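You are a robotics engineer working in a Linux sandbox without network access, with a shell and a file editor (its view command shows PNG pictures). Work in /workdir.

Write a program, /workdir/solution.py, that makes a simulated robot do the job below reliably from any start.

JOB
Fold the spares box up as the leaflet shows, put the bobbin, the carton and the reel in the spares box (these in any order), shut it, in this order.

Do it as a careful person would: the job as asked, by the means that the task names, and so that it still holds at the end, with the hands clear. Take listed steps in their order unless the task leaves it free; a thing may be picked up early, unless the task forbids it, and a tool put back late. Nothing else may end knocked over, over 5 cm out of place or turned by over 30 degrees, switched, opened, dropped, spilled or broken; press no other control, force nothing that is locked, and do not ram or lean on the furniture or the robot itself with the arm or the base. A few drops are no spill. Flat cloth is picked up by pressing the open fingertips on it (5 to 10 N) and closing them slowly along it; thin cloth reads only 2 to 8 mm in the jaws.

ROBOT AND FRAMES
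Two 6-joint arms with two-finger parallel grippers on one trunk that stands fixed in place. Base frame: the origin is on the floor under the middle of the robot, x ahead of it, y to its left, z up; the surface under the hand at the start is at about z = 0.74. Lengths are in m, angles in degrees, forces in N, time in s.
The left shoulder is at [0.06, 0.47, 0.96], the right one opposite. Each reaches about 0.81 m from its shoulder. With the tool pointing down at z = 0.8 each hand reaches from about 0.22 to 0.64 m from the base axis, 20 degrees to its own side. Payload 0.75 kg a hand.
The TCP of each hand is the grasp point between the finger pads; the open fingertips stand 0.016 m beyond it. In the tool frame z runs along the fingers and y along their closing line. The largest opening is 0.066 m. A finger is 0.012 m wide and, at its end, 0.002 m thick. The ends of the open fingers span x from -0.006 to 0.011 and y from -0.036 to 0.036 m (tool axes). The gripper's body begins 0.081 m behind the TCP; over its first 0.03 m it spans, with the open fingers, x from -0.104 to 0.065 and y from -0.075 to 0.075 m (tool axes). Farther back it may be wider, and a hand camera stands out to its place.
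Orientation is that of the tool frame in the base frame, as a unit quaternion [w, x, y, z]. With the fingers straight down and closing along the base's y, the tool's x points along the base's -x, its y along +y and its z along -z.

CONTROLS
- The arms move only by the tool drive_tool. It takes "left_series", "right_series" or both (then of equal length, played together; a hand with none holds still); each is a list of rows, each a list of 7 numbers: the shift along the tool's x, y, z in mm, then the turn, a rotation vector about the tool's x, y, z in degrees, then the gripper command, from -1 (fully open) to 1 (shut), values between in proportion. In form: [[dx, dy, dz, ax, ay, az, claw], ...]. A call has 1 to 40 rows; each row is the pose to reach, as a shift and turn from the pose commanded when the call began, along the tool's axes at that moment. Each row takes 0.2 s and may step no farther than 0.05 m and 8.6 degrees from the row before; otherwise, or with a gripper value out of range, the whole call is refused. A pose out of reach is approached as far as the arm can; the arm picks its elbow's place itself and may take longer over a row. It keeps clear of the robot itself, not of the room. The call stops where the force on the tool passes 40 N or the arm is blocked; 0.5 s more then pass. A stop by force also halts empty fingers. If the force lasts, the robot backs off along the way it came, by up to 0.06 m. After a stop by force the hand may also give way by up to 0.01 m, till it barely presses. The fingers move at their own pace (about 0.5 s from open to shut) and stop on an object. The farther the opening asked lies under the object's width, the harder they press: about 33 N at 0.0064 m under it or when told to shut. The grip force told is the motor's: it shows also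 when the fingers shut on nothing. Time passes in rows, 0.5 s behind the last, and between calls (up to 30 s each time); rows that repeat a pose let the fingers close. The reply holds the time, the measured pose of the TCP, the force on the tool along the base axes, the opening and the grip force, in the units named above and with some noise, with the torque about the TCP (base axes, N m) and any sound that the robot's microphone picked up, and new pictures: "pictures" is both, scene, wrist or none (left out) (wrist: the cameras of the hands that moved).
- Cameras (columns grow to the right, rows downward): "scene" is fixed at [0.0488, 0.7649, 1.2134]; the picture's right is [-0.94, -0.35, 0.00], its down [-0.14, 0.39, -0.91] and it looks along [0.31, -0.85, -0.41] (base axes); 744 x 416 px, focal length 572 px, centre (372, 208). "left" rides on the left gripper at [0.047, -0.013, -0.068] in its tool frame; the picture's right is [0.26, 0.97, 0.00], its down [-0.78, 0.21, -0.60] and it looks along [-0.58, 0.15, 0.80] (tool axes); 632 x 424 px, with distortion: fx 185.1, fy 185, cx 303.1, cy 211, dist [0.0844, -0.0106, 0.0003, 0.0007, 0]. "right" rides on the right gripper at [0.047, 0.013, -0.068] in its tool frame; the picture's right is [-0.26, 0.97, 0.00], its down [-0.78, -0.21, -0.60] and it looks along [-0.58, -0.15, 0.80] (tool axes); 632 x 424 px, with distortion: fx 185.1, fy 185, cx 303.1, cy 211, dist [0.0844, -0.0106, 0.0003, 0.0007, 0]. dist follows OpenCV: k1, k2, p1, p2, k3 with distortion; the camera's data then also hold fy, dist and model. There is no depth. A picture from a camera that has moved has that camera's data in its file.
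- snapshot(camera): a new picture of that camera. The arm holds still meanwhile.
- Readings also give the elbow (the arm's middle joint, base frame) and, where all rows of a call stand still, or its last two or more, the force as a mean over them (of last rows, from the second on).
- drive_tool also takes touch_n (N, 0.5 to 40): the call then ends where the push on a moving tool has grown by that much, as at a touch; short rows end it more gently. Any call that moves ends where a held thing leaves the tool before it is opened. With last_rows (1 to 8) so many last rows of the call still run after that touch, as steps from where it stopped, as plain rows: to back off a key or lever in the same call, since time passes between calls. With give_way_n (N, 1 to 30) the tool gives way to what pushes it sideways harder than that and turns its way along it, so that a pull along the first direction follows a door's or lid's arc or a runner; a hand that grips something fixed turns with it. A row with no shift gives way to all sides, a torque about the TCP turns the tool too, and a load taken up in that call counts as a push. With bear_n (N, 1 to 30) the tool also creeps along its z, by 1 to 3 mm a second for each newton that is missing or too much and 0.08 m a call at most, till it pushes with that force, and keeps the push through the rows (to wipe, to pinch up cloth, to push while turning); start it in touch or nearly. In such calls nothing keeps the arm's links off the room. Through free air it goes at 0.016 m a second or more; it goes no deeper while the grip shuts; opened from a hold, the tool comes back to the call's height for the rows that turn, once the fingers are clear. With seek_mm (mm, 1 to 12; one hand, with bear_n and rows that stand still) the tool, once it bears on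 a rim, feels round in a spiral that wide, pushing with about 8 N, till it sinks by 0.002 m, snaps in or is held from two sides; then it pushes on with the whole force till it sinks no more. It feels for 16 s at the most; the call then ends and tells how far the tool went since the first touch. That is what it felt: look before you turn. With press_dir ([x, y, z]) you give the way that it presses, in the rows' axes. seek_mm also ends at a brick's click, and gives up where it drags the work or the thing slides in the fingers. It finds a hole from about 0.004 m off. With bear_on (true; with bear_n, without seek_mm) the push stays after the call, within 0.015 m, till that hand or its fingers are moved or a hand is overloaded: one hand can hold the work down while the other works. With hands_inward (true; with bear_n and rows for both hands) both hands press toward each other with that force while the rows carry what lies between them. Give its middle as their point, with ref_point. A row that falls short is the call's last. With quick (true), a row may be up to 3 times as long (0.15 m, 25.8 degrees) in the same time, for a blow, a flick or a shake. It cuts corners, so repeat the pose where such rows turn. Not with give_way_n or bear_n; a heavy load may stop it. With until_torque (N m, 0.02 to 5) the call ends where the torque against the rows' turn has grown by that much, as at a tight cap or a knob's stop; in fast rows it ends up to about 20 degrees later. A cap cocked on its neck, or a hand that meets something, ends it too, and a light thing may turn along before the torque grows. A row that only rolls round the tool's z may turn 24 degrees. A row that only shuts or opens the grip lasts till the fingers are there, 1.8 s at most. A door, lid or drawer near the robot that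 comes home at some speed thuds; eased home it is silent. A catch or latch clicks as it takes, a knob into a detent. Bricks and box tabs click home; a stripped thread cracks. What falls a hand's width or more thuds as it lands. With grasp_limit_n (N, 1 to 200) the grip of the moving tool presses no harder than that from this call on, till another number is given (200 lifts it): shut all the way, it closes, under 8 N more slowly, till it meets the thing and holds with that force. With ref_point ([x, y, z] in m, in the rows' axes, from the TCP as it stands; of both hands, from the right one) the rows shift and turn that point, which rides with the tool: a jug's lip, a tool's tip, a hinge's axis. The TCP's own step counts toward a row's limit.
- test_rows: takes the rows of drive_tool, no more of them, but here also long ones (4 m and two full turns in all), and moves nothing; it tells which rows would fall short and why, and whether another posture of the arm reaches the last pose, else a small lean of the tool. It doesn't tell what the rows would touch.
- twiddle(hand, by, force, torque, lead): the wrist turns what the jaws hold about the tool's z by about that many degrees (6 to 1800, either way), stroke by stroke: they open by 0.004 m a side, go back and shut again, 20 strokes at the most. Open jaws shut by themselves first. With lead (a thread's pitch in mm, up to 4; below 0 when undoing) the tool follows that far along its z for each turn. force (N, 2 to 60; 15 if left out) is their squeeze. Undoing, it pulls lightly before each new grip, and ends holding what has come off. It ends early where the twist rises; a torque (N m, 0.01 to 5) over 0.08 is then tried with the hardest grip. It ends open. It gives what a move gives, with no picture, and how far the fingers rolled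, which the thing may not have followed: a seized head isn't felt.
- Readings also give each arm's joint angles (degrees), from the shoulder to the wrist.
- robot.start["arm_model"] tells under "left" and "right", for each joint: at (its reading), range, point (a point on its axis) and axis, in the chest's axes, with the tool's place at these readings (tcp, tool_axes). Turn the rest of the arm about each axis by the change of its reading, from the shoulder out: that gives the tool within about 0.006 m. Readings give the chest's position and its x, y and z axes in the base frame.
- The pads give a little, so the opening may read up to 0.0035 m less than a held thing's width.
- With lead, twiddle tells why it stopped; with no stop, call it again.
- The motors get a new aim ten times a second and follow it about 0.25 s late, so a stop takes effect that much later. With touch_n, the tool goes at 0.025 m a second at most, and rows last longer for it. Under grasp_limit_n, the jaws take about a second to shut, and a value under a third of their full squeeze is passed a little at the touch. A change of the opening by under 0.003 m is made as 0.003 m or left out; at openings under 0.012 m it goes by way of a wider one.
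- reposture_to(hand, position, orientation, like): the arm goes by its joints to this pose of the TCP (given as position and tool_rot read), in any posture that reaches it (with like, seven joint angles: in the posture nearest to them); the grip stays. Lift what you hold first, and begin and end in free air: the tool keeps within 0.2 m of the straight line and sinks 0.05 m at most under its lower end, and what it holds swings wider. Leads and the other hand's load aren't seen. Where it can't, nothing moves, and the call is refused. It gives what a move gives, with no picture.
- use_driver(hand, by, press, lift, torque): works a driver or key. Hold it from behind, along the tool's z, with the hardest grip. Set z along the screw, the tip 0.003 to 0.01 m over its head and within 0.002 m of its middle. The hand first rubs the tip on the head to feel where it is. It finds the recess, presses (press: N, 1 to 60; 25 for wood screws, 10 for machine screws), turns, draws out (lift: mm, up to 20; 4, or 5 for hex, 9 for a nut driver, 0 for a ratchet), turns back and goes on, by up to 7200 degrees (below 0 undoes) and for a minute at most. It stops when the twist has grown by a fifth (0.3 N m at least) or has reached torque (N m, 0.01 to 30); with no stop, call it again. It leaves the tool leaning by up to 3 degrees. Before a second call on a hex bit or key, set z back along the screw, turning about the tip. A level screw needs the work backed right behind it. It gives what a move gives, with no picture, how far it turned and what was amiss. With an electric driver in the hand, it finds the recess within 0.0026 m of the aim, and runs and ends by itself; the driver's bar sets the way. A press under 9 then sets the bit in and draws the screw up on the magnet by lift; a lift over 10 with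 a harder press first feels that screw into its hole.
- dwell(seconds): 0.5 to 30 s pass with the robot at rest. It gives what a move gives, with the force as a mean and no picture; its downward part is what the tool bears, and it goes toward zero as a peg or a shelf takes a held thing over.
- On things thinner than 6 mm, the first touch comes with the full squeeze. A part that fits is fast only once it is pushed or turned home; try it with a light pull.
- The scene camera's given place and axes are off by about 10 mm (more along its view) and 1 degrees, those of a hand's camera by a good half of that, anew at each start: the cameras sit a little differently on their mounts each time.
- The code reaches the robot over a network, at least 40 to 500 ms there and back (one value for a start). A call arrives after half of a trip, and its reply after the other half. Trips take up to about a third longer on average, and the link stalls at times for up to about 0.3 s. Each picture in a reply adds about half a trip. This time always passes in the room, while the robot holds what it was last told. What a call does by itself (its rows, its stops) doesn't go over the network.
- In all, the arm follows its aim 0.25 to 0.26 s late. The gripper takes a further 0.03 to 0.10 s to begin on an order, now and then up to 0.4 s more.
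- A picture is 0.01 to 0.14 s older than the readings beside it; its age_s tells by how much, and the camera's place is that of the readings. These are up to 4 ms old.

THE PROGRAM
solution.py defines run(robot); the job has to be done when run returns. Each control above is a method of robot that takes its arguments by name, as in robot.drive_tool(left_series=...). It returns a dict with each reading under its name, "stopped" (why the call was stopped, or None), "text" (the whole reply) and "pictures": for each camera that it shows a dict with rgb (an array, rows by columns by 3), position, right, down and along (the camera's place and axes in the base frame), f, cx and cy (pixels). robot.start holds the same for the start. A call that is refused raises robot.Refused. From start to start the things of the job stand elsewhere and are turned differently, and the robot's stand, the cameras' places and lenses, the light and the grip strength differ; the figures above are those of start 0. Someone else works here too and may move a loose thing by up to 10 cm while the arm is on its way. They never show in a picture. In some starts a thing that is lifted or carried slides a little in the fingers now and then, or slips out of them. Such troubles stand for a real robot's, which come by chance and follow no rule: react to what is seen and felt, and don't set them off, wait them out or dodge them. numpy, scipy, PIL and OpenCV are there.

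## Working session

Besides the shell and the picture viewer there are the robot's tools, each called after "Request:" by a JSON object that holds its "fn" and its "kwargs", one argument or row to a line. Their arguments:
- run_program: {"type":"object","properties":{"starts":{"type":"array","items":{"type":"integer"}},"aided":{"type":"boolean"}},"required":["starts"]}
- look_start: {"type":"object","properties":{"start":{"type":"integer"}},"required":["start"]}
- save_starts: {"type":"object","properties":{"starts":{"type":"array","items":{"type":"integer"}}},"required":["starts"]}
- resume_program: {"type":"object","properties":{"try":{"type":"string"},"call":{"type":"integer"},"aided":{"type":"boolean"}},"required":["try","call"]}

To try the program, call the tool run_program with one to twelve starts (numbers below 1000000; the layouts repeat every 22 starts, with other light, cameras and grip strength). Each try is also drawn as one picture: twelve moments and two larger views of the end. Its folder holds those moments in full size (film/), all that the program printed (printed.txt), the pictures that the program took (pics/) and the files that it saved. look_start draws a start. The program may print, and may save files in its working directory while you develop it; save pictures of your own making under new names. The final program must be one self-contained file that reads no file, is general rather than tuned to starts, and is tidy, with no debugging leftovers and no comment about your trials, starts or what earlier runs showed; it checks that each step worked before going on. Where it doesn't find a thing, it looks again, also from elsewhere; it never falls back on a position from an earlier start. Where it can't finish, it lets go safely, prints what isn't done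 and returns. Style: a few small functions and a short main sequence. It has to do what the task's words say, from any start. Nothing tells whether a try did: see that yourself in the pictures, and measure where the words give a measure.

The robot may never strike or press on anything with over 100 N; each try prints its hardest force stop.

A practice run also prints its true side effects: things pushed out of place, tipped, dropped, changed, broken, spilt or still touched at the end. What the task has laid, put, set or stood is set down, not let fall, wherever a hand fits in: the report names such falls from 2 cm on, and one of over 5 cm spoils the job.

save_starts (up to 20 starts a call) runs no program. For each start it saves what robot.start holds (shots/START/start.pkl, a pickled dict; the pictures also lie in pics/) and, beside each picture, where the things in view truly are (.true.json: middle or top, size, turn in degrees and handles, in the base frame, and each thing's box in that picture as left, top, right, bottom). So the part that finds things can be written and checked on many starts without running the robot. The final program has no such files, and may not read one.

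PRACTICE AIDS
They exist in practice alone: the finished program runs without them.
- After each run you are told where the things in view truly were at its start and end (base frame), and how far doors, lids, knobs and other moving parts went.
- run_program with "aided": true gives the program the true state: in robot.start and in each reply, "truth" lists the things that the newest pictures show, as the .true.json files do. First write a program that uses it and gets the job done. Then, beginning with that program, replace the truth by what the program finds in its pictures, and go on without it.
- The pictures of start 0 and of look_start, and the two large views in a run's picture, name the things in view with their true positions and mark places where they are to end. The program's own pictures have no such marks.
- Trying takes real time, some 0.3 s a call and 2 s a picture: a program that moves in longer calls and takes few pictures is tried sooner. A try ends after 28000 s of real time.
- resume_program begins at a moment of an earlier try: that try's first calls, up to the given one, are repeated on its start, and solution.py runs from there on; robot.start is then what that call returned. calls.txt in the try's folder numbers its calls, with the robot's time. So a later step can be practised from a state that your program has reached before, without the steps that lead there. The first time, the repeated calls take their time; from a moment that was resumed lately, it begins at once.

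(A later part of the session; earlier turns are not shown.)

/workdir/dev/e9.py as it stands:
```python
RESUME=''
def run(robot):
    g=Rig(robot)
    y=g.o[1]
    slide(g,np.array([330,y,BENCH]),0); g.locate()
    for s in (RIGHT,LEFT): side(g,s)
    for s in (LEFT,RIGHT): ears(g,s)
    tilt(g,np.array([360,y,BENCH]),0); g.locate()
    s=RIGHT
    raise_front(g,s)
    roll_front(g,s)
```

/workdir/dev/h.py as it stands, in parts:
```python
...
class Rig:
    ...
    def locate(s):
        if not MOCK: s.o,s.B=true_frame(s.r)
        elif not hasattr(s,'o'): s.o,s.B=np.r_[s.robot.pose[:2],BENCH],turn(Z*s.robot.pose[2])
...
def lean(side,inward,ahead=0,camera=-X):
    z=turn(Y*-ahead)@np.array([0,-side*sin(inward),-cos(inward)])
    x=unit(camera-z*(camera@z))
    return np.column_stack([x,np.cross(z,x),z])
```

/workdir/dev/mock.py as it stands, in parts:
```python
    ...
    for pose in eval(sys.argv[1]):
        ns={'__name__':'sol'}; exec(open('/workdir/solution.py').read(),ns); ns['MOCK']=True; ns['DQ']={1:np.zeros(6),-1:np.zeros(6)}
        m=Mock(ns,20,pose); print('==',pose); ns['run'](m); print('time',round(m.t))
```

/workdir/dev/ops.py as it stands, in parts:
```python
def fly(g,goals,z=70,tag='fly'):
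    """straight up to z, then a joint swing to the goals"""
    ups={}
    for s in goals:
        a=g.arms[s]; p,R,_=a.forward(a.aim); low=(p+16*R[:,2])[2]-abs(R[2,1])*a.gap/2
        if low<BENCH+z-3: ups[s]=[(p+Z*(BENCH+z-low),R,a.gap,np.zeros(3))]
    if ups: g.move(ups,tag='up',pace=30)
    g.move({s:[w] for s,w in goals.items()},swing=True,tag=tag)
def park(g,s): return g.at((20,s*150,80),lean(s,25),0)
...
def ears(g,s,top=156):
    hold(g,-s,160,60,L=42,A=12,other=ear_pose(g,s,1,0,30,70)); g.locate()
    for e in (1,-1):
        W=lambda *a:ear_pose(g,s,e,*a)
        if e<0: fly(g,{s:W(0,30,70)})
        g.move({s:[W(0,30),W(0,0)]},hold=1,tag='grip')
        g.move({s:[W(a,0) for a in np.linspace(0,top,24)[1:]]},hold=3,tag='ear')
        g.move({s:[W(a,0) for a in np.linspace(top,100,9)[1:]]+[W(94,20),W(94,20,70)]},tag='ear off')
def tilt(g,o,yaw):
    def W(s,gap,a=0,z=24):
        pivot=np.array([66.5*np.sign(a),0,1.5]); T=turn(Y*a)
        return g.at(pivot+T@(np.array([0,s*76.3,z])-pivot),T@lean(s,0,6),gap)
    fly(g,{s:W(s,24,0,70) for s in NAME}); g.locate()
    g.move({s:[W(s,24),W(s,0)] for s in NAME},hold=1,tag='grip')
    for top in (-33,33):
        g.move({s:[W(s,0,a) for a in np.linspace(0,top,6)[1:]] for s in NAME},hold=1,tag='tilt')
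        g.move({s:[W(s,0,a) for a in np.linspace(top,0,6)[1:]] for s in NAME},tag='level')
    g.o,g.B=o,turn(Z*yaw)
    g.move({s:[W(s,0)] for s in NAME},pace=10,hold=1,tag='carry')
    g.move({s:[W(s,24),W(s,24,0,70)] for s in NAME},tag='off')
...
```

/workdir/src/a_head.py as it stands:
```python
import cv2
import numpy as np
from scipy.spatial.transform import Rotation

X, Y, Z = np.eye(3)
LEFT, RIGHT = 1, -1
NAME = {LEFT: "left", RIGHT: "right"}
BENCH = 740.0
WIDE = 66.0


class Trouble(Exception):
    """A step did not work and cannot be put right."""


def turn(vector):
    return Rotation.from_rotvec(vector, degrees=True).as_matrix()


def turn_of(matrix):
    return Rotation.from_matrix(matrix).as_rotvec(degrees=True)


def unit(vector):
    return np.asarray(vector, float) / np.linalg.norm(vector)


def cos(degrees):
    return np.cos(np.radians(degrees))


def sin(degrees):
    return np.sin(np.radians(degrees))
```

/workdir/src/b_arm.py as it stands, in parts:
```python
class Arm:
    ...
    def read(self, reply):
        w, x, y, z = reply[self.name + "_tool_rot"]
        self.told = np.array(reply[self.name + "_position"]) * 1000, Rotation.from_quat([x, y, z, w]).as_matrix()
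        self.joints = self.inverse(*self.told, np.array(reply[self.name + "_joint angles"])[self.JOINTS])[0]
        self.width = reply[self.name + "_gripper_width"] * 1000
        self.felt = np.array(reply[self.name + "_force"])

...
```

```bash
cd /workdir && cat dev/rect.py dev/fit1.py dev/fit2.py dev/fit3.py dev/e2.py dev/e6.py dev/e7.py dev/e8.py; cat last sheet.py; ls runs/018_start20 runs/018_start20/film; cat runs/018_start20/printed.txt
```

```text
import numpy as np, cv2, pickle, json
def project(cam,P):
    d=P-cam['position']; z=d@cam['along']; x=d@cam['right']/z; y=d@cam['down']/z
    if 'dist' in cam:
        k1,k2,p1,p2,k3=cam['dist']; r2=x*x+y*y; s=1+k1*r2+k2*r2*r2
        x,y=x*s+2*p1*x*y+p2*(r2+2*x*x),y*s+p1*(r2+2*y*y)+2*p2*x*y
        z=np.where(r2>6,-1,z)
    u=np.stack([cam['cx']+cam['f']*x,cam['cy']+cam.get('fy',cam['f'])*y],-1); u[z<=0]=-99
    return u
def top(cam,z,x0=0.0,x1=0.8,y0=-0.45,y1=0.45,res=0.002):
    xs=np.arange(x1,x0,-res); ys=np.arange(y1,y0,-res)
    P=np.stack(np.broadcast_arrays(xs[:,None],ys[None,:],z),-1)
    u=project(cam,P).astype(np.float32)
    return cv2.remap(cam['rgb'],u[...,0],u[...,1],cv2.INTER_LINEAR)
from fit0 import *
HALF=np.array([(-162.5,0),(-162.5,25),(-165.5,26),(-165.5,59),(-162.5,60),(-162.5,70),(-118,73.5),(-112,73.5),(-112,77.5),(-66,77.5),(-64,80),(-122,80),(-122.5,110),(-104,119),(-63,119.5),(-63,121.5),(63,121.5),(63,119.5),(97,119),(115,111),(115,80),(64,80),(66,77.5),(112,77.5),(112,72),(117.5,72),(118,79),(125,88),(138,98),(158,109.5),(213,109.5),(227,73),(234,72),(235,70),(271,56),(271,0)])
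SLOT=np.array([(-63,24),(-58.5,24),(-58.5,60.3),(-63,60.3),(-63,24)])
CRE=[((66.6,0),(66.6,70)),((-66.4,0),(-66.4,20)),((112,0),(112,65)),((235,0),(235,60)),((-55,76.3),(55,76.3)),((125,72),(220,72)),((63.3,84),(63.3,116)),((-63.1,84),(-63.1,116)),((-115,0),(-115,68))]
segs=[(HALF[i],HALF[i+1],0) for i in range(len(HALF)-1)]+[(SLOT[i],SLOT[i+1],0) for i in range(4)]+[(np.array(a),np.array(b),1) for a,b in CRE[:-1]]
P=[];N=[];ID=[];KIND=[];FR=[]
for i,(a,b,k) in enumerate(segs):
    l=np.linalg.norm(b-a)
    if l<4: continue
    t=(b-a)/l; n=np.array([-t[1],t[0]]); m=max(1,int((l-2)/4))
    for f in (np.arange(m)+.5)/m:
        f=(1+f*(l-2))/l
        for sg in (1,-1):
            P.append([*((a+(b-a)*f)*[1,sg]/1000),ZT]);N.append([n[0],n[1]*sg,0]);ID.append(i);KIND.append(k);FR.append(f)
P,N,ID,KIND,FR=map(np.array,(P,N,ID,KIND,FR))
def feats(cam):
    im=cam['rgb'].astype(np.float32); g=im.mean(2)
    return gaussian_filter(im[...,0]-im[...,2],0.7),gaussian_filter(g,1.0),cv2.erode(cv2.dilate(g,np.ones((9,9))),np.ones((13,13)))
def measure(cam,F,rng,P=P):
    u=project(cam,P); T=np.cross(N,Z); t=project(cam,P+T*.001)-u; t/=np.linalg.norm(t,axis=1)[:,None]+1e-9
    n=t[:,::-1]*[1,-1]; dn=((project(cam,P+N*.001)-u)*n).sum(1); n*=np.sign(dn)[:,None]; sc=np.abs(dn)
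    d=np.arange(-rng,rng+.01,.5); g=u[:,None]+d[None,:,None]*n[:,None]
    def samp(I): return np.mean([map_coordinates(I,(g+e*t[:,None]).transpose(2,0,1)[::-1],order=1,mode='nearest') for e in (-1.5,0,1.5)],0)
    c=samp(F[0]); e=-np.gradient(c,axis=1)*2
    l=samp(F[1]); w=np.clip(sc*3/.5,3,14).round().astype(int); idx=np.arange(len(d))
    rid=(np.take_along_axis(l,np.clip(idx-w[:,None],0,len(d)-1),1)+np.take_along_axis(l,np.clip(idx+w[:,None],0,len(d)-1),1))/2-l
    rid=gaussian_filter(rid,(0,1.5))
    s=np.where(KIND[:,None]==1,rid,e); k=np.clip((s*np.exp(-(d/rng)**2*.7)).argmax(1),1,len(d)-2); i=np.arange(len(P))
    a,b,cc=s[i,k-1],s[i,k],s[i,k+1]; off=d[k]+np.clip(.25*(a-cc)/(a-2*b+cc-1e-9),-.5,.5)
    ob=u+off[:,None]*n
    ok=(u>4).all(1)&(u<[627,419]).all(1)&(b>np.where(KIND==1,3,5))&(map_coordinates(F[2],ob.T[::-1],order=1,mode='nearest')>85)&(k>1)&(k<len(d)-2)
    return ob,n,ok
def fit(cam,rngs=(25,18,12,8,5,4,4)):
    F=feats(cam)
    for rng in rngs:
        ob,n,ok=measure(cam,F,rng)
        s=least_squares(lambda x:((project(moved(cam,x),P[ok])-ob[ok])*n[ok]).sum(1),np.zeros(6),loss='cauchy',f_scale=max(.5,rng/6)); cam=moved(cam,s.x)
    return cam,ob,n,ok,s.fun
def draw(cam,ob=None,ok=None):
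    im=cam['rgb'].copy()
    for p in project(cam,P): cv2.circle(im,tuple(np.round(p*8).astype(int)),6,(255,0,0),-1,cv2.LINE_AA,3)
    return im
def camR(c): return np.c_[c['right'],c['down'],c['along']]
if __name__=='__main__':
    out=[];ims=[];prev={}
    for t,r in L:
        c0=local(r['pictures'][t]); best=None
        for init in [np.zeros(6)]+([prev[t]] if t in prev else [])+[np.r_[np.random.randn(3)*.006,np.random.randn(3)*.03] for _ in range(5)]:
            res=fit(moved(c0,init)); sc=(np.abs(res[4])<1).sum()
            if best is None or sc>best[0]: best=(sc,res)
        cam,ob,n,ok,f=best[1]
        x=np.r_[cam['position']-c0['position'],np.radians(rv(camR(cam)@camR(c0).T))]; prev[t]=x
        tcp=B.T@(np.array(r[t+'_position'])-o); tcp2=cam['position']+camR(cam)@camR(c0).T@(tcp-c0['position'])
        print(t,ok.sum(),best[0],np.median(np.abs(f)).round(2),'dcam',(x[:3]*1000).round(1),'rot',np.degrees(x[3:]).round(2),'dtcp',((tcp2-tcp)*1000).round(1))
        out.append((t,r,c0,cam,ob,n,ok)); ims.append(cv2.resize(draw(cam),None,fx=.5,fy=.5,interpolation=cv2.INTER_AREA))
    pickle.dump(out,open('dev/fits.pkl','wb'))
    Image.fromarray(np.vstack([np.hstack(ims[k*6:k*6+6]) for k in range(6)])).save('v/s.png')
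from fit1 import *
exec(open('dev/kin.py').read())
fits=pickle.load(open('dev/fits.pkl','rb'))
s0=pickle.load(open('shots/20/start.pkl','rb'))
K={h:Kin(s0['arm_model'][h]) for h in ('left','right')}
# outline refinement
V0=np.vstack([HALF,SLOT[:4]]); nH=len(HALF)
SI=[(i,i+1) for i in range(nH-1)]+[(nH+i,nH+(i+1)%4) for i in range(4)]
SG=np.sign(P[:,1]+1e-12); 
def pts(V):
    Q=P.copy(); m=KIND==0; ia=np.array([SI[i][0] for i in ID[m]]); ib=np.array([SI[i][1] for i in ID[m]])
    q=(V[ia]+(V[ib]-V[ia])*FR[m,None])/1000; q[:,1]*=SG[m]; Q[m,:2]=q; return Q
def res(x):
    V=V0+x[:V0.size].reshape(-1,2); Q=pts(V); out=[(x[:V0.size])*0.1]; y=x[V0.size:]
    for i,(t,r,c0,cam,ob,n,ok) in enumerate(fits):
        c=moved(cam,y[8+6*i:14+6*i]*.001); j=4*(t=='left'); c['f']=c['f']+y[j]; c['fy']=c['fy']+y[j]; c['cx']=c['cx']+y[j+1]; c['cy']=c['cy']+y[j+2]; c['dist']=c['dist']+[y[j+3]*.01,0,0,0,0]
        out.append(((project(c,Q[ok])-ob[ok])*n[ok]).sum(1))
    return np.concatenate(out)
s=least_squares(res,np.zeros(V0.size+8+6*len(fits)),loss='cauchy',f_scale=.4,max_nfev=12)
V=V0+s.x[:V0.size].reshape(-1,2); print(V.round(1).tolist()); y=s.x[V0.size:]; print(y[:8],np.median(np.abs(s.fun)))
cams=[moved(f[3],y[8+6*i:14+6*i]*.001) for i,f in enumerate(fits)]
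pickle.dump(cams,open('dev/cams.pkl','wb'))
from fit1 import *
exec(open('dev/kin.py').read())
fits=pickle.load(open('dev/fits.pkl','rb')); cams=pickle.load(open('dev/cams.pkl','rb'))
s0=pickle.load(open('shots/20/start.pkl','rb'))
K={h:Kin(s0['arm_model'][h]) for h in ('left','right')}
def model(h,r,x,mode):
    q=joints(r,h); p0,R0,Pj,Aj=K[h].fk(q,True); pr,Rr=np.array(r[h+'_position']),quat(r[h+'_tool_rot'])
    dq=x[:6].copy()
    if mode>0:
        com=[(Pj[1]+Pj[2])/2,(Pj[2]+Pj[4])/2,Pj[4]+(p0-Pj[4])*.4]; m=[1.4,1.2,1.0]
        tau=np.array([sum(Aj[j]@np.cross(c-Pj[j],-9.8*mm*Z) for k,(c,mm) in enumerate(zip(com,m)) if j<=[1,3,5][k]) for j in range(6)])
        dq+=tau*x[12:18]
    p1,R1=K[h].fk(q+dq); D=R1@R0.T; p,R=pr+p1-p0,D@Rr
    c=r['pictures'][h]; cp=Rr.T@(c['position']-pr); cR=Rr.T@camR(c)
    return p+R@(cp+x[6:9]/1000),R@Rot.from_rotvec(np.radians(x[9:12])).as_matrix()@cR,p,R
for mode in (0,1):
  def res(y):
    out=[y[:12]*.02,y[18:30]*.02,y[12:18]*.1,y[30:36]*.1,y[36:]*[1,1,1,2]]; Bx=rot(Z,y[39])@B
    for f,c in zip(fits,cams):
        h=f[0]; p,R,_,_=model(h,f[1],y[:18] if h=='right' else y[18:36],mode)
        out.append(np.r_[(p-(o+Bx@c['position']))*1000-y[36:39],rv(R@(Bx@camR(c)).T)*3])
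    return np.concatenate(out)
  s=least_squares(res,np.zeros(40)); print(mode,s.x[:18].round(2),s.x[18:36].round(2),s.x[36:].round(2),sep='\n'); e=s.fun[40:].reshape(-1,6); print(e.std(0)/[1,1,1,3,3,3]); 
  if mode==0: print((e/[1,1,1,3,3,3]).round(2))
def run(robot):
    A=Arms(robot)
    K={h:Kin(robot.start['arm_model'][h]) for h in ('left','right')}
    o,B=boxframe(robot.start)
    for h,sg in (('right',-1),('left',1)):
        oh='left' if h=='right' else 'right'
        A.go(**{oh:[([0.33,-sg*0.33,1.0],DOWN)]})
        az=-sg*90
        poses=[([0,.10,.14],az,0,-90),([0,.06,.14],az,30,-90),([0,.06,.14],az,30,-45),([0,.05,.15],az,36,0),([0.08,.05,.15],az,36,0),([-0.06,.05,.12],az,36,0),
               ([-0.06,.05,.06],az,36,0),([0.0,.10,.06],az,30,0),([0.0,.07,.06],az,30,0),([0.0,.04,.06],az,30,0),([0.0,.07,.06],az,30,0),([0.0,.07,.09],az,30,0),([0.0,.07,.06],az,30,0),
               ([0.0,.07,.06],az,10,0),([0.0,.07,.06],az,30,-60),([0.0,.07,.06],az,30,-120),([0.0,.14,.08],az,0,-180),([0.0,.10,.08],az,20,-180)]
        for (u,v,z),a,t,ro in poses:
            p=o+B@[u,sg*v,z]; R=tool(a,t,-sg*ro)
            q,ok=K[h].track(joints(A.r,h),p,R)
            print(q.round(0),ok)
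            if ok: A.go(**{h:[(p,R)]},pictures='wrist',hold=1,tag=h,astep=8,step=0.04)
        A.go(**{h:[(o+[0,sg*0.2,0.2],tool(az,0,sg*90))]})
    A.save()
RESUME=''
def hold(g,s,u=0,v=40,press=18):
    R=lean(s,35)
    g.move({s:[g.at((u,s*v,70),R,0),g.at((u,s*v,10),R,0),g.at((u,s*v,3),R,0),g.at((u,s*v,3),R,0,force=(0,0,-press))]},hold=1,tag='hold')
def up(g,s,z=70):
    a=g.arms[s]; p,R,_=a.forward(a.aim); tip=p+16*R[:,2]
    g.move({s:[(p+Z*max(0,BENCH+z-tip[2]),R,a.gap,np.zeros(3))]},tag='up')
def side(g,s):
    for tilt,f,press in ((40,12,6),(45,16,6),(30,16,6)):
        R=lean(s,tilt); W=lambda v,z,F=(0,0,0):g.at((0,s*v,z),R,WIDE,s,F)
        g.move({s:[W(129,50),W(129,8),W(129,1),W(129,1,(0,0,-press))]},tag='down')
        g.move({s:[W(121.5,1,(0,-s*4,-press)),W(121.5,1,(0,-s*f,-press/2))]},tag='in')
        g.move({s:[W(76.3+45*cos(a),1+45*sin(a),(0,-s*f*k,2)) for a,k in ((15,1),(30,.8),(45,.4))]},tag='flick')
        g.move({s:[W(132,45)]},tag='back')
        if angles(g.r)[NAME[s]+' side']>5: break
    R=lean(s,42)
    arc=lambda a,F=2:W(76.3+33*cos(a)+1.5*sin(a),1.5+33*sin(a)-1.5*cos(a),(0,-s*F*sin(a),F*cos(a)))
    g.move({s:[W(129,10),W(129,1,(0,0,-3)),W(112,1,(0,-s*2,-2))]+[arc(a) for a in range(15,136,15)]},tag='fold',hold=2)
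    g.wait(30)
    g.move({s:[arc(a,0) for a in range(120,50,-15)]+[W(105,70)]},tag='release')
def ear(g,s,e):
    R=lean(s,8,-18 if e<0 else 0)
    def W(u,vin,vout=94,z=24): return g.at((e*u,s*vin,z),R,max(0,vout-vin),-s)
    g.move({s:[W(97,98,z=70),W(97,98)]},tag='ear0')
    g.move({s:[W(97,80),W(90,60),W(78,47),W(63,42),W(50,46)]},pace=12,tag='ear1')
    g.move({s:[W(42,60,88),W(40,72,82),W(40,77,77)]},pace=12,hold=2,tag='pinch')
    g.move({s:[W(40,60,90),W(40,60,90,70)]},tag='ear off')
def run(robot):
    g=Rig(robot)
    s=RIGHT; R=lean(s,0)
    g.move({s:[g.at((20,0,60),R,WIDE),g.at((20,0,8),R,WIDE),g.at((20,0,3),R,WIDE,force=(0,0,-14))],LEFT:[g.at((0,170,150),lean(LEFT,20),0)]},tag='press')
    g.o=np.array([330,20,BENCH]); g.B=np.eye(3)
    g.move({s:[g.at((20,0,3),R,WIDE,force=(0,0,-14))]},pace=8,hold=1,tag='slide')
    up(g,s); g.locate(); print(g.o,turn_of(g.B))
    g.move({s:[g.at((0,-130,70),lean(s,35),WIDE)]})
    for s in (RIGHT,LEFT):
        hold(g,-s,v=45 if s==RIGHT else 30); g.locate()
        side(g,s)
        for e in (-1,1): ear(g,s,e)
        up(g,-s)
        g.move({-s:[g.at((0,-s*100,75),lean(-s,35),0)]},tag='away')
    g.snap('left'); g.snap('right'); g.snap('scene')
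RESUME='015_start20'
def run(robot):
    g=Rig(robot)
    up(g,LEFT,20); hold(g,LEFT,50,65,L=40)
    fly(g,RIGHT,((-20,-110,80),lean(-1,0,0,-Y),30),((-60,-90,80),lean(-1,0,0,unit([1,-.2,0])),30))
    ear(g,RIGHT,-1)
    up(g,LEFT,20); hold(g,LEFT,-50,65,L=40,A=-10)
    fly(g,RIGHT,((60,-90,80),lean(-1,0,0,-X),30))
    ear(g,RIGHT,1)
RESUME=''
import re
def run(robot):
    g=Rig(robot); a=g.arms[RIGHT]; p0,R0=a.told
    def row(p,R): return [float(x) for x in (*R0.T@(p-p0),*turn_of(R0.T@R),1 if gap==0 else -1)]
    first=True
    for name,R in (('vert cam',lean(-1,0)),('vert d405',lean(-1,0,0,X)),('vert rail',lean(-1,0,0,Y)),('45 cam',lean(-1,45)),('35 rail',lean(-1,35,0,Y))):
        for gap in (0,66):
            out=[]
            for z in (-20,10,30,50,80,110,140,170):
                if gap and z not in(10,30): continue
                rows=[row(np.array([400,-90,BENCH+200])-16*R[:,2],R)]+[row(np.array([x,-90,BENCH+z])-16*R[:,2],R) for x in range(330,139,-5)]
                try: t=robot.test_rows(right_series=rows)['text']
                except Exception as e: t=str(e)
                if first: print(t[:900]); first=False
                m=re.search(r'rows? (\d+)',t)
                out.append((z,330-5*(int(m.group(1))-2) if m else None))
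            print(name,gap,out)
#!/bin/bash
cd /workdir; d=$(ls -d runs/* | tail -1); echo $d; date
python3 sheet.py ${1:-3} ${2:-0.9} $(ls $d/pics/*.png | tail -n +4)
import sys,glob
from PIL import Image, ImageDraw
def sheet(files,out,cols=3,scale=1.0):
    ims=[Image.open(f).convert('RGB') for f in files]
    w=int(max(i.width for i in ims)*scale); h=int(max(i.height for i in ims)*scale)
    W=Image.new('RGB',(w*cols,h*((len(ims)+cols-1)//cols)))
    for j,(i,f) in enumerate(zip(ims,files)):
        i=i.resize((int(i.width*scale),int(i.height*scale)),Image.LANCZOS); ImageDraw.Draw(i).text((3,3),f.split('/')[-1],fill=(255,0,0))
        W.paste(i,((j%cols)*w,(j//cols)*h))
    W.save(out)
if __name__=='__main__':
    sheet(sys.argv[3:],'/workdir/v/s.png',int(sys.argv[1]),float(sys.argv[2]))
runs/018_start20:
calls.txt
film
film.png
log.pkl
printed.txt
solution.py

runs/018_start20/film:
00_52s.png
01_58s.png
02_58s.png
03_65s.png
04_73s.png
05_80s.png
06_80s.png
07_89s.png
08_96s.png
09_104s.png
10_104s.png
11_104s.png
13 up l e=[ 0 -1 -1] F=[ 4 -3 -5] w=0 RS=82 
14 hold l e=[2 2 0] F=[-7  4 19] w=0  
15  r e=[2 0 1] F=[-3 -6  1] w=30  
16 ear0 r e=[3 0 0] F=[0 1 2] w=30  
17 grip r e=[ 2  1 -1] F=[0 3 5] w=2 RS=90 
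18 ear1 r e=[ 1  0 -1] F=[-3 -9  0] w=2 RFE=90 
19 ear2 r e=[ 0  1 -1] F=[ 4 10 -4] w=2 RFE=156 
20 ear off r e=[ 1  2 -3] F=[ 0  0 -4] w=20 RFE=83 RS=82 
21 up l e=[0 2 1] F=[ 4 -4 -4] w=0  
22 hold l e=[2 0 0] F=[-4  5 19] w=0  
23  r e=[3 2 4] F=[-4 -7 -1] w=29  
24 ear0 r e=[2 1 2] F=[-5 -8  0] w=29  
25 grip r e=[ 1  0 -2] F=[1 4 4] w=2 RS=88 
26 ear1 r e=[ 2 -1 -2] F=[ 8 11 -1] w=2 RBE=90 RS=90 
27 ear2 r e=[ 3  0 -1] F=[ 7  9 -2] w=2 RBE=157 
28 ear off r e=[ 4 -2 -4] F=[ 0 -2 -3] w=20 RBE=83 RS=81 
```

View /workdir/runs/018_start20/film.png

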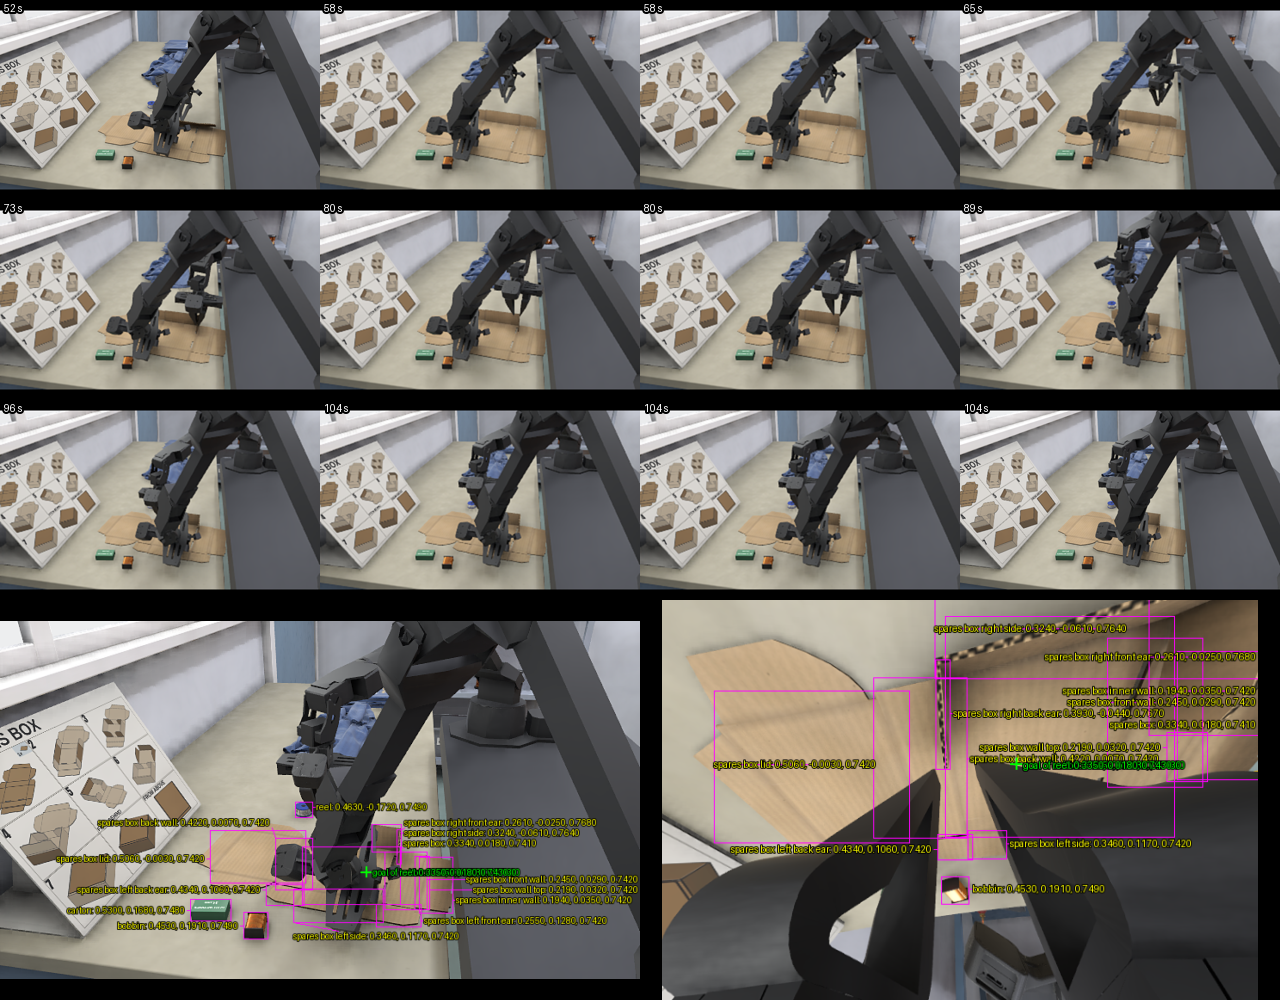

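View /workdir/start0/pics/000_scene.png

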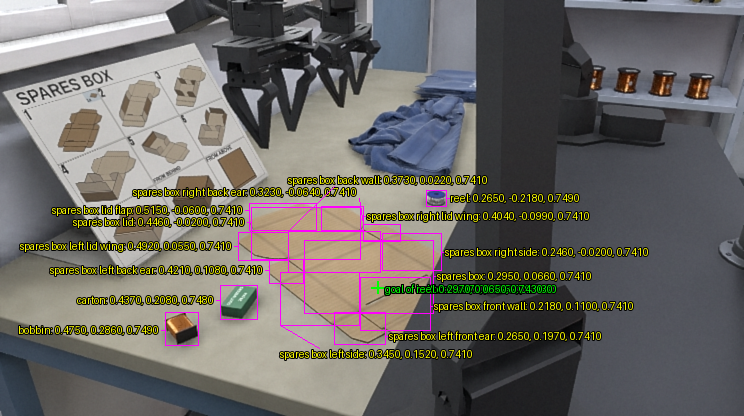

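```bash
cd /workdir && python3 - <<'E'
import re
s=open('dev/mock.py').read()
s=s.replace("ns['MOCK']=True;","ns['MOCK']=True; ns['Arm'].STIFFNESS=1e15; ns['Arm'].LAG=0; ns['Arm'].SAG=0;")
open('dev/mock.py','w').write(s)
E
time python3 dev/mock.py "[(334,18,-5),(330,60,0),(330,-60,0)]"
```

```text
== (334, 18, -5)
26 hold [-1]  bench=20
36 hold [1]  bench=20
45 fly [1, -1]  hh=8
53 fly [1, -1]  hh=19
55 under [-1]  trunk=3
56 raise [-1]  trunk=4
time 174
== (330, 60, 0)
26 hold [-1]  bench=20
36 hold [1]  bench=20
45 fly [1, -1]  hh=8
IK! right [ 49.  68.  27.  21. 102.  50.]
49 tilt [1, -1]  IK-1:4 IK-1:5 dq=16 reach=600
50 level [1, -1]  dq=16 reach=582
53 fly [1, -1]  hh=16
55 under [-1]  trunk=3
56 raise [-1]  trunk=4
time 174
== (330, -60, 0)
26 hold [-1]  bench=20
36 hold [1]  bench=20
45 fly [1, -1]  hh=8
IK! left [ 49.  68.  28.  21. 102.  50.]
49 tilt [1, -1]  IK1:4 IK1:5 dq=16 reach=600
50 level [1, -1]  dq=16 reach=581
55 under [-1]  trunk=3
56 raise [-1]  trunk=4
time 173
real	0m22.108s
user	0m21.870s
sys	0m0.099s
```

```bash
cd /workdir && python3 - <<'E'
s=open('dev/ops.py').read()
s=s.replace("T@lean(s,0,6),gap)\n    fly(g,{s:W(s,24,0,70) for s in NAME}); g.locate()","T@lean(s,0,10),gap)\n    fly(g,{LEFT:park(g,LEFT)})\n    fly(g,{s:W(s,24,0,70) for s in NAME}); g.locate()")
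s=s.replace("for top in (-33,33):","for top in (-33,30):")
s=s.replace("L=42,A=12","L=38,A=10")
open('dev/ops.py','w').write(s)
E
./mk src/a_head.py src/b_arm.py dev/h.py dev/ops.py dev/e9.py; python3 dev/mock.py "[(334,18,-5)]"
```

```text
== (334, 18, -5)
46 fly [1, -1]  hh=4
56 under [-1]  trunk=3
57 raise [-1]  trunk=4
time 175
```

```bash
cd /workdir && sed -i 's/    fly(g,{LEFT:park(g,LEFT)})/    fly(g,{s:park(g,s) for s in NAME})/' dev/ops.py && ./mk src/a_head.py src/b_arm.py dev/h.py dev/ops.py dev/e9.py; python3 dev/mock.py "[(334,18,-5)]"
```

```text
== (334, 18, -5)
56 under [-1]  trunk=3
57 raise [-1]  trunk=4
time 175
```

Request:
{"fn": "run_program", "kwargs": {
  "starts": [20],
  "aided": true
}}

```text
start 20: the program ran to its end; ended at 187 s after 69 calls; force stops 2, the hardest at 50 N; side effects: spares is still touched; picture: runs/019_start20/film.png
truly, at the start (base frame, m): spares box middle [0.359, 0.026, 0.741], turned -101.0 degrees; bobbin middle [0.453, 0.191, 0.749], turned -82.0 degrees; spares box inside top [0.361, 0.025, 0.743], turned -101.0 degrees; carton middle [0.53, 0.168, 0.748], turned 8.0 degrees; reel middle [0.463, -0.172, 0.749], turned -161.0 degrees; spares box left side middle [0.378, 0.123, 0.741], turned to -0.0 degrees (shut 90.0, open 0.0); spares box left front ear middle [0.288, 0.14, 0.741], turned to -0.0 degrees (shut 90.0, open 0.0); spares box left back ear middle [0.465, 0.106, 0.741], turned to 0.0 degrees (shut 90.0, open 0.0); spares box right side middle [0.341, -0.072, 0.741], turned to -0.0 degrees (shut 90.0, open 0.0); spares box front wall middle [0.272, 0.042, 0.741], turned to -0.0 degrees (shut 90.0, open 0.0); spares box right back ear middle [0.428, -0.088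, 0.741], turned to 0.0 degrees (shut 90.0, open 0.0); spares box back wall middle [0.447, 0.009, 0.741], turned to -0.0 degrees (shut 90.0, open 0.0); spares box right front ear middle [0.251, -0.055, 0.741], turned to -0.0 degrees (shut 90.0, open 0.0); spares box wall top middle [0.246, 0.047, 0.741], turned to -0.0 degrees (shut 90.0, open 0.0); spares box left lid wing middle [0.549, 0.08, 0.741], turned to 0.0 degrees (shut 90.0, open 0.0); spares box inner wall middle [0.221, 0.052, 0.741], turned to 0.0 degrees (shut 90.0, open 0.0)
truly, at the end (base frame, m): spares box middle [0.36, 0.021, 0.741], turned -91.0 degrees; bobbin middle [0.453, 0.191, 0.749], turned -82.0 degrees; spares box inside top [0.361, 0.021, 0.743], turned -91.0 degrees; carton middle [0.53, 0.168, 0.748], turned 8.0 degrees; reel middle [0.463, -0.172, 0.749], turned -161.0 degrees; spares box left back ear middle [0.429, 0.074, 0.767], turned to 78.8 degrees (shut 90.0, open 0.0); spares box back wall middle [0.449, 0.019, 0.743], turned to 5.1 degrees (shut 90.0, open 0.0); spares box left side middle [0.362, 0.101, 0.764], turned to 81.7 degrees (shut 90.0, open 0.0); spares box right front ear middle [0.266, -0.071, 0.756], turned to -1.5 degrees (shut 90.0, open 0.0); spares box right back ear middle [0.426, -0.058, 0.775], turned to 79.6 degrees (shut 90.0, open 0.0); spares box front wall middle [0.271, 0.023, 0.742], turned to -0.1 degrees (shut 90.0, open 0.0); spares box right side middle [0.358, -0.073, 0.756], turned to 40.8 degrees (shut 90.0, open 0.0); spares box wall top middle [0.245, 0.024, 0.742], turned to 0.0 degrees (shut 90.0, open 0.0); spares box inner wall middle [0.219, 0.024, 0.742], turned to 0.0 degrees (shut 90.0, open 0.0); spares box lid middle [0.533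, 0.017, 0.75], turned to -0.9 degrees (shut 90.0, open 0.0); spares box left front ear middle [0.27, 0.102, 0.764], turned to 2.8 degrees (shut 90.0, open 0.0)
truly, parts that move: spares box left side turns from 90 (shut) to 0 (open) degrees: -0 at the start, -0 to 137.4 on the way, 81.7 at the end; spares box left front ear turns from 90 (shut) to 0 (open) degrees: -0 at the start, -6.1 to 14.2 on the way, 2.8 at the end; spares box left back ear turns from 90 (shut) to 0 (open) degrees: 0 at the start, -6.1 to 149.9 on the way, 78.8 at the end; spares box right side turns from 90 (shut) to 0 (open) degrees: -0 at the start, -0 to 135.1 on the way, 40.8 at the end; spares box front wall turns from 90 (shut) to 0 (open) degrees: -0 at the start, -1.7 to 2 on the way, -0.1 at the end; spares box right back ear turns from 90 (shut) to 0 (open) degrees: 0 at the start, -1.6 to 151.9 on the way, 79.6 at the end; spares box back wall turns from 90 (shut) to 0 (open) degrees: -0 at the start, -6.1 to 23.4 on the way, 5.1 at the end; spares box right front ear turns from 90 (shut) to 0 (open) degrees: -0 at the start, -2.1 to 0.1 on the way, -1.5 at the end
3 (left hand): the force on the tool passed its limit at 50 N (the readings are from after the stop); the commanded pose is now the measured one
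35 ear off l e=[ 1  0 -3] F=[ 0  1 -3] w=20 box [2 4] -1 tilt0 lid=1 LFE=3 LS=82 BW=-1 
36 up r e=[ 1 -1 -3] F=[ 4  4 -3] w=0 box [2 4] -1 tilt0  
37 fly l e=[-1 -5 -2] F=[-8  3  1] w=0 r e=[1 1 1] F=[-5 -8  0] w=30 box [2 4] -1 tilt0  
38 hold l e=[ 2 -5  1] F=[-5  3 22] w=0 box [3 3] -2 tilt0  
39 grip r e=[ 1  0 -1] F=[1 1 2] w=2 RS=89 
40 ear r e=[4 0 1] F=[-4 -5 -1] w=2 box [ 1 -2] 1 tilt1 RBE=152 lid=3 BW=-4 
41 ear off r e=[ 3 -2 -3] F=[ 0  0 -4] w=20 box [ 1 -2] 1 tilt0 RBE=80 lid=0 BW=0 RS=79 
42 fly r e=[-1  0 -2] F=[ 3  6 -2] w=29 box [ 0 -2] 1 tilt0  
43 grip r e=[-3  0 -3] F=[-2 -3  1] w=0 RS=74 
44 ear r e=[ 2 -2  0] F=[-1 -3 -2] w=0  
45 ear off r e=[3 1 2] F=[ 1  2 -3] w=20  
46 up l e=[ -3  -1 -13] F=[-1  1 -2] w=0 box [-4  2] 1 tilt0  
47 fly l e=[ 0 -1 -3] F=[ 5 -3 -4] w=0 r e=[ 1 -1  2] F=[ 3  5 -2] w=0 box [-4  2] 1 tilt0  
48 fly l e=[ 1 -3 -1] F=[-4  7  0] w=24 r e=[1 1 0] F=[-3 -9  0] w=24 box [-4  2] 1 tilt0  
49 grip l e=[ 9 17  0] F=[-3 17 16] w=2 r e=[  6 -16  -5] F=[ -1 -21  14] w=5 box [ 5 20] -0 tilt0 LS=92 RS=23 
50 tilt l e=[ 1 -2  2] F=[ 5 -5 -1] w=2 r e=[ 1 -1 -1] F=[1 1 2] w=0 box [-17   0] 1 tilt16 LS=89 RS=42 RFE=0 WT=6 IW=7 
51 level l e=[ 2 -5  5] F=[-6  7  5] w=2 r e=[2 0 1] F=[ -3 -10   2] w=0 box [-5 -4] -1 tilt5 BW=5 FW=-2 WT=-1 IW=-1 
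52 tilt l e=[ 3 -3  2] F=[-7  6  4] w=2 r e=[3 1 1] F=[ -6 -10   2] w=0 box [ 8 -3] -1 tilt30 BW=23 FW=0 
53 level l e=[ 1 -4  1] F=[ 5 -4  1] w=2 r e=[ 2 -1 -2] F=[ 3  8 -3] w=0 box [-2 -2] -1 tilt1 BW=6 
54 carry l e=[ 2 -3  1] F=[-4  8  5] w=2 r e=[4 2 4] F=[-6 -6  2] w=0 box [-2 -2] -1 tilt1 FW=2 
55 off l e=[-2 -2 -1] F=[-1  1 -4] w=24 r e=[ 4 -1 -2] F=[-1  0 -3] w=24 box [-2 -2] -1 tilt0 LS=82 
56 fly l e=[ 1 -2 -2] F=[-4  4  2] w=0 r e=[ 2 -1  1] F=[ 2  4 -4] w=64  
57 hold l e=[ 1 -2  0] F=[-4  5 22] w=0 box [ 1 -2] -0 tilt0  
58 under r e=[ 2 -1  1] F=[-2 -6  6] w=66 FW=0 RS=19 
59 raise r e=[ 4 -2  2] F=[ 0 -1 -5] w=66 RFE=-2 RS=41 
60 raise r e=[ 4 -2  4] F=[-2 -2  0] w=66  
61 over r e=[4 0 3] F=[-4 -4  4] w=66  
62 off r e=[2 0 3] F=[ 4  5 -3] w=66  
63 up r e=[ 1 -2  4] F=[-1 -1 -4] w=66  
64 fly r e=[4 0 1] F=[-3 -6  1] w=0  
65 push r e=[ 1 -1 -1] F=[1 1 2] w=45  
66 roll r e=[ 0 -1  1] F=[1 0 3] w=48  
67 roll r e=[3 1 0] F=[-3 -5  1] w=24  
68 pinch r e=[-1 -2 -1] F=[ 1 -2  2] w=0  
69 off r e=[2 1 0] F=[ 0 -1 -4] w=30
```

```bash
cd /workdir && head -60 runs/019_start20/printed.txt
```

```text
1 fly l e=[ 1  0 -1] F=[ 2 -2  2] w=0 r e=[ 0 -1  0] F=[0 2 1] w=0  
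2 press l e=[1 2 0] F=[-5  7 18] w=0 r e=[ 0 -3 -1] F=[-1 -6 15] w=0  
3 slide l e=[ 0  1 -2] F=[ 3 -4 -5] w=0 r e=[4 1 1] F=[ 3  4 -2] w=0 box [15  0] -8 tilt0  
4 up l e=[-1  1 -1] F=[ 1  0 -4] w=0 r e=[ 3 -1  1] F=[-1 -1 -4] w=0  
5 fly l e=[2 2 1] F=[-5  4  2] w=0 r e=[ 2 -1  0] F=[ 4  5 -3] w=66  
6 hold l e=[-2  1  1] F=[-9  8 24] w=0  
7 down r e=[ 3 -3 -1] F=[-4 -7 10] w=66  
8 in r e=[ 4  0 -1] F=[ -2 -22  11] w=66  
9 flick r e=[-1  6  6] F=[-1 -1 -3] w=66 RS=14 
10 back r e=[-1  0  0] F=[ 3  5 -3] w=66  
11 back r e=[2 1 2] F=[-2 -2  3] w=66  
12 fold r e=[ 2 -2  0] F=[-2 -8  4] w=66 RS=131 
13 dwell l e=[0 1 1] F=[-6  9 27] w=0 r e=[ 2  0 -1] F=[-1 -5  2] w=66 RS=135 RBE=-2 RFE=-2 
14 release r e=[ 0 -1  1] F=[ 4  5 -4] w=66 RS=80 
15 up r e=[ 0 -3 -2] F=[ 0  0 -4] w=66 l e=[ 0  1 -2] F=[ 0  1 -4] w=0  
16 fly r e=[1 0 0] F=[-3 -6  0] w=0 l e=[ 2 -1  0] F=[ 5 -3 -3] w=66  
17 hold r e=[-2 -2 -1] F=[ -6 -13  22] w=0  
18 down l e=[-1  0  0] F=[-7  6 11] w=66  
19 in l e=[2 0 0] F=[-4 16  5] w=66  
20 flick l e=[ 0 -5  5] F=[-1  0 -4] w=66 LS=11 
21 back l e=[-1  0  1] F=[ 6 -3 -5] w=66  
22 back l e=[-3  1  0] F=[-3  2  2] w=66  
23 fold l e=[2 1 0] F=[-3  7  4] w=66 LS=133 
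24 dwell l e=[ 3  0 -1] F=[-4  8  5] w=66 r e=[-1 -1 -1] F=[-3 -9 24] w=0 LS=137 LBE=-6 LFE=-6 
25 release l e=[0 1 0] F=[ 5 -3 -4] w=66 LS=82 LBE=-1 LFE=-1 
26 up r e=[ 0 -3  1] F=[ 0  0 -4] w=0 l e=[0 2 0] F=[-2  0 -3] w=66 box [-1 -2] 0 tilt0  
27 fly r e=[ 3 -1 -1] F=[-6 -4  3] w=0 l e=[ 1 -1  0] F=[-7  6  1] w=30 box [-1 -2] 0 tilt0  
28 hold r e=[ 2 -2 -1] F=[-3 -5 22] w=0 box [ 0 -2] 0 tilt0  
29 grip l e=[ 0  0 -4] F=[0 0 2] w=2 LS=89 
30 ear l e=[ 3  0 -2] F=[-6  3 -1] w=2 box [1 4] -1 tilt0 LBE=150 LS=87 lid=2 BW=-3 
31 ear off l e=[ 4  1 -4] F=[ 0  0 -3] w=20 box [1 4] -1 tilt0 LBE=79 lid=0 BW=0 LS=80 
32 fly l e=[-1  3 -1] F=[ 5 -6 -2] w=29 box [2 4] -1 tilt0  
33 grip l e=[0 0 0] F=[ 3 -3  4] w=30 box [2 4] -1 tilt2 lid=4 FW=2 BW=-6 LS=84 stopped in row 3 (left hand): the force on the tool passed its limit at 48 N (the readings are from after the stop); the commanded pose is now the measured one
34 ear l e=[0 0 0] F=[-2  3  4] w=0 box [2 4] -1 tilt1 LFE=14 LS=93 stopped in row 3 (left hand): the force on the tool passed its limit at 50 N (the readings are from after the stop); the commanded pose is now the measured one
35 ear off l e=[ 1  0 -3] F=[ 0  1 -3] w=20 box [2 4] -1 tilt0 lid=1 LFE=3 LS=82 BW=-1 
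36 up r e=[ 1 -1 -3] F=[ 4  4 -3] w=0 box [2 4] -1 tilt0  
37 fly l e=[-1 -5 -2] F=[-8  3  1] w=0 r e=[1 1 1] F=[-5 -8  0] w=30 box [2 4] -1 tilt0  
38 hold l e=[ 2 -5  1] F=[-5  3 22] w=0 box [3 3] -2 tilt0  
39 grip r e=[ 1  0 -1] F=[1 1 2] w=2 RS=89 
40 ear r e=[4 0 1] F=[-4 -5 -1] w=2 box [ 1 -2] 1 tilt1 RBE=152 lid=3 BW=-4 
41 ear off r e=[ 3 -2 -3] F=[ 0  0 -4] w=20 box [ 1 -2] 1 tilt0 RBE=80 lid=0 BW=0 RS=79 
42 fly r e=[-1  0 -2] F=[ 3  6 -2] w=29 box [ 0 -2] 1 tilt0  
43 grip r e=[-3  0 -3] F=[-2 -3  1] w=0 RS=74 
44 ear r e=[ 2 -2  0] F=[-1 -3 -2] w=0  
45 ear off r e=[3 1 2] F=[ 1  2 -3] w=20  
46 up l e=[ -3  -1 -13] F=[-1  1 -2] w=0 box [-4  2] 1 tilt0  
47 fly l e=[ 0 -1 -3] F=[ 5 -3 -4] w=0 r e=[ 1 -1  2] F=[ 3  5 -2] w=0 box [-4  2] 1 tilt0  
48 fly l e=[ 1 -3 -1] F=[-4  7  0] w=24 r e=[1 1 0] F=[-3 -9  0] w=24 box [-4  2] 1 tilt0  
49 grip l e=[ 9 17  0] F=[-3 17 16] w=2 r e=[  6 -16  -5] F=[ -1 -21  14] w=5 box [ 5 20] -0 tilt0 LS=92 RS=23 
50 tilt l e=[ 1 -2  2] F=[ 5 -5 -1] w=2 r e=[ 1 -1 -1] F=[1 1 2] w=0 box [-17   0] 1 tilt16 LS=89 RS=42 RFE=0 WT=6 IW=7 
51 level l e=[ 2 -5  5] F=[-6  7  5] w=2 r e=[2 0 1] F=[ -3 -10   2] w=0 box [-5 -4] -1 tilt5 BW=5 FW=-2 WT=-1 IW=-1 
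52 tilt l e=[ 3 -3  2] F=[-7  6  4] w=2 r e=[3 1 1] F=[ -6 -10   2] w=0 box [ 8 -3] -1 tilt30 BW=23 FW=0 
53 level l e=[ 1 -4  1] F=[ 5 -4  1] w=2 r e=[ 2 -1 -2] F=[ 3  8 -3] w=0 box [-2 -2] -1 tilt1 BW=6 
54 carry l e=[ 2 -3  1] F=[-4  8  5] w=2 r e=[4 2 4] F=[-6 -6  2] w=0 box [-2 -2] -1 tilt1 FW=2 
55 off l e=[-2 -2 -1] F=[-1  1 -4] w=24 r e=[ 4 -1 -2] F=[-1  0 -3] w=24 box [-2 -2] -1 tilt0 LS=82 
56 fly l e=[ 1 -2 -2] F=[-4  4  2] w=0 r e=[ 2 -1  1] F=[ 2  4 -4] w=64  
57 hold l e=[ 1 -2  0] F=[-4  5 22] w=0 box [ 1 -2] -0 tilt0  
58 under r e=[ 2 -1  1] F=[-2 -6  6] w=66 FW=0 RS=19 
59 raise r e=[ 4 -2  2] F=[ 0 -1 -5] w=66 RFE=-2 RS=41 
60 raise r e=[ 4 -2  4] F=[-2 -2  0] w=66  
```

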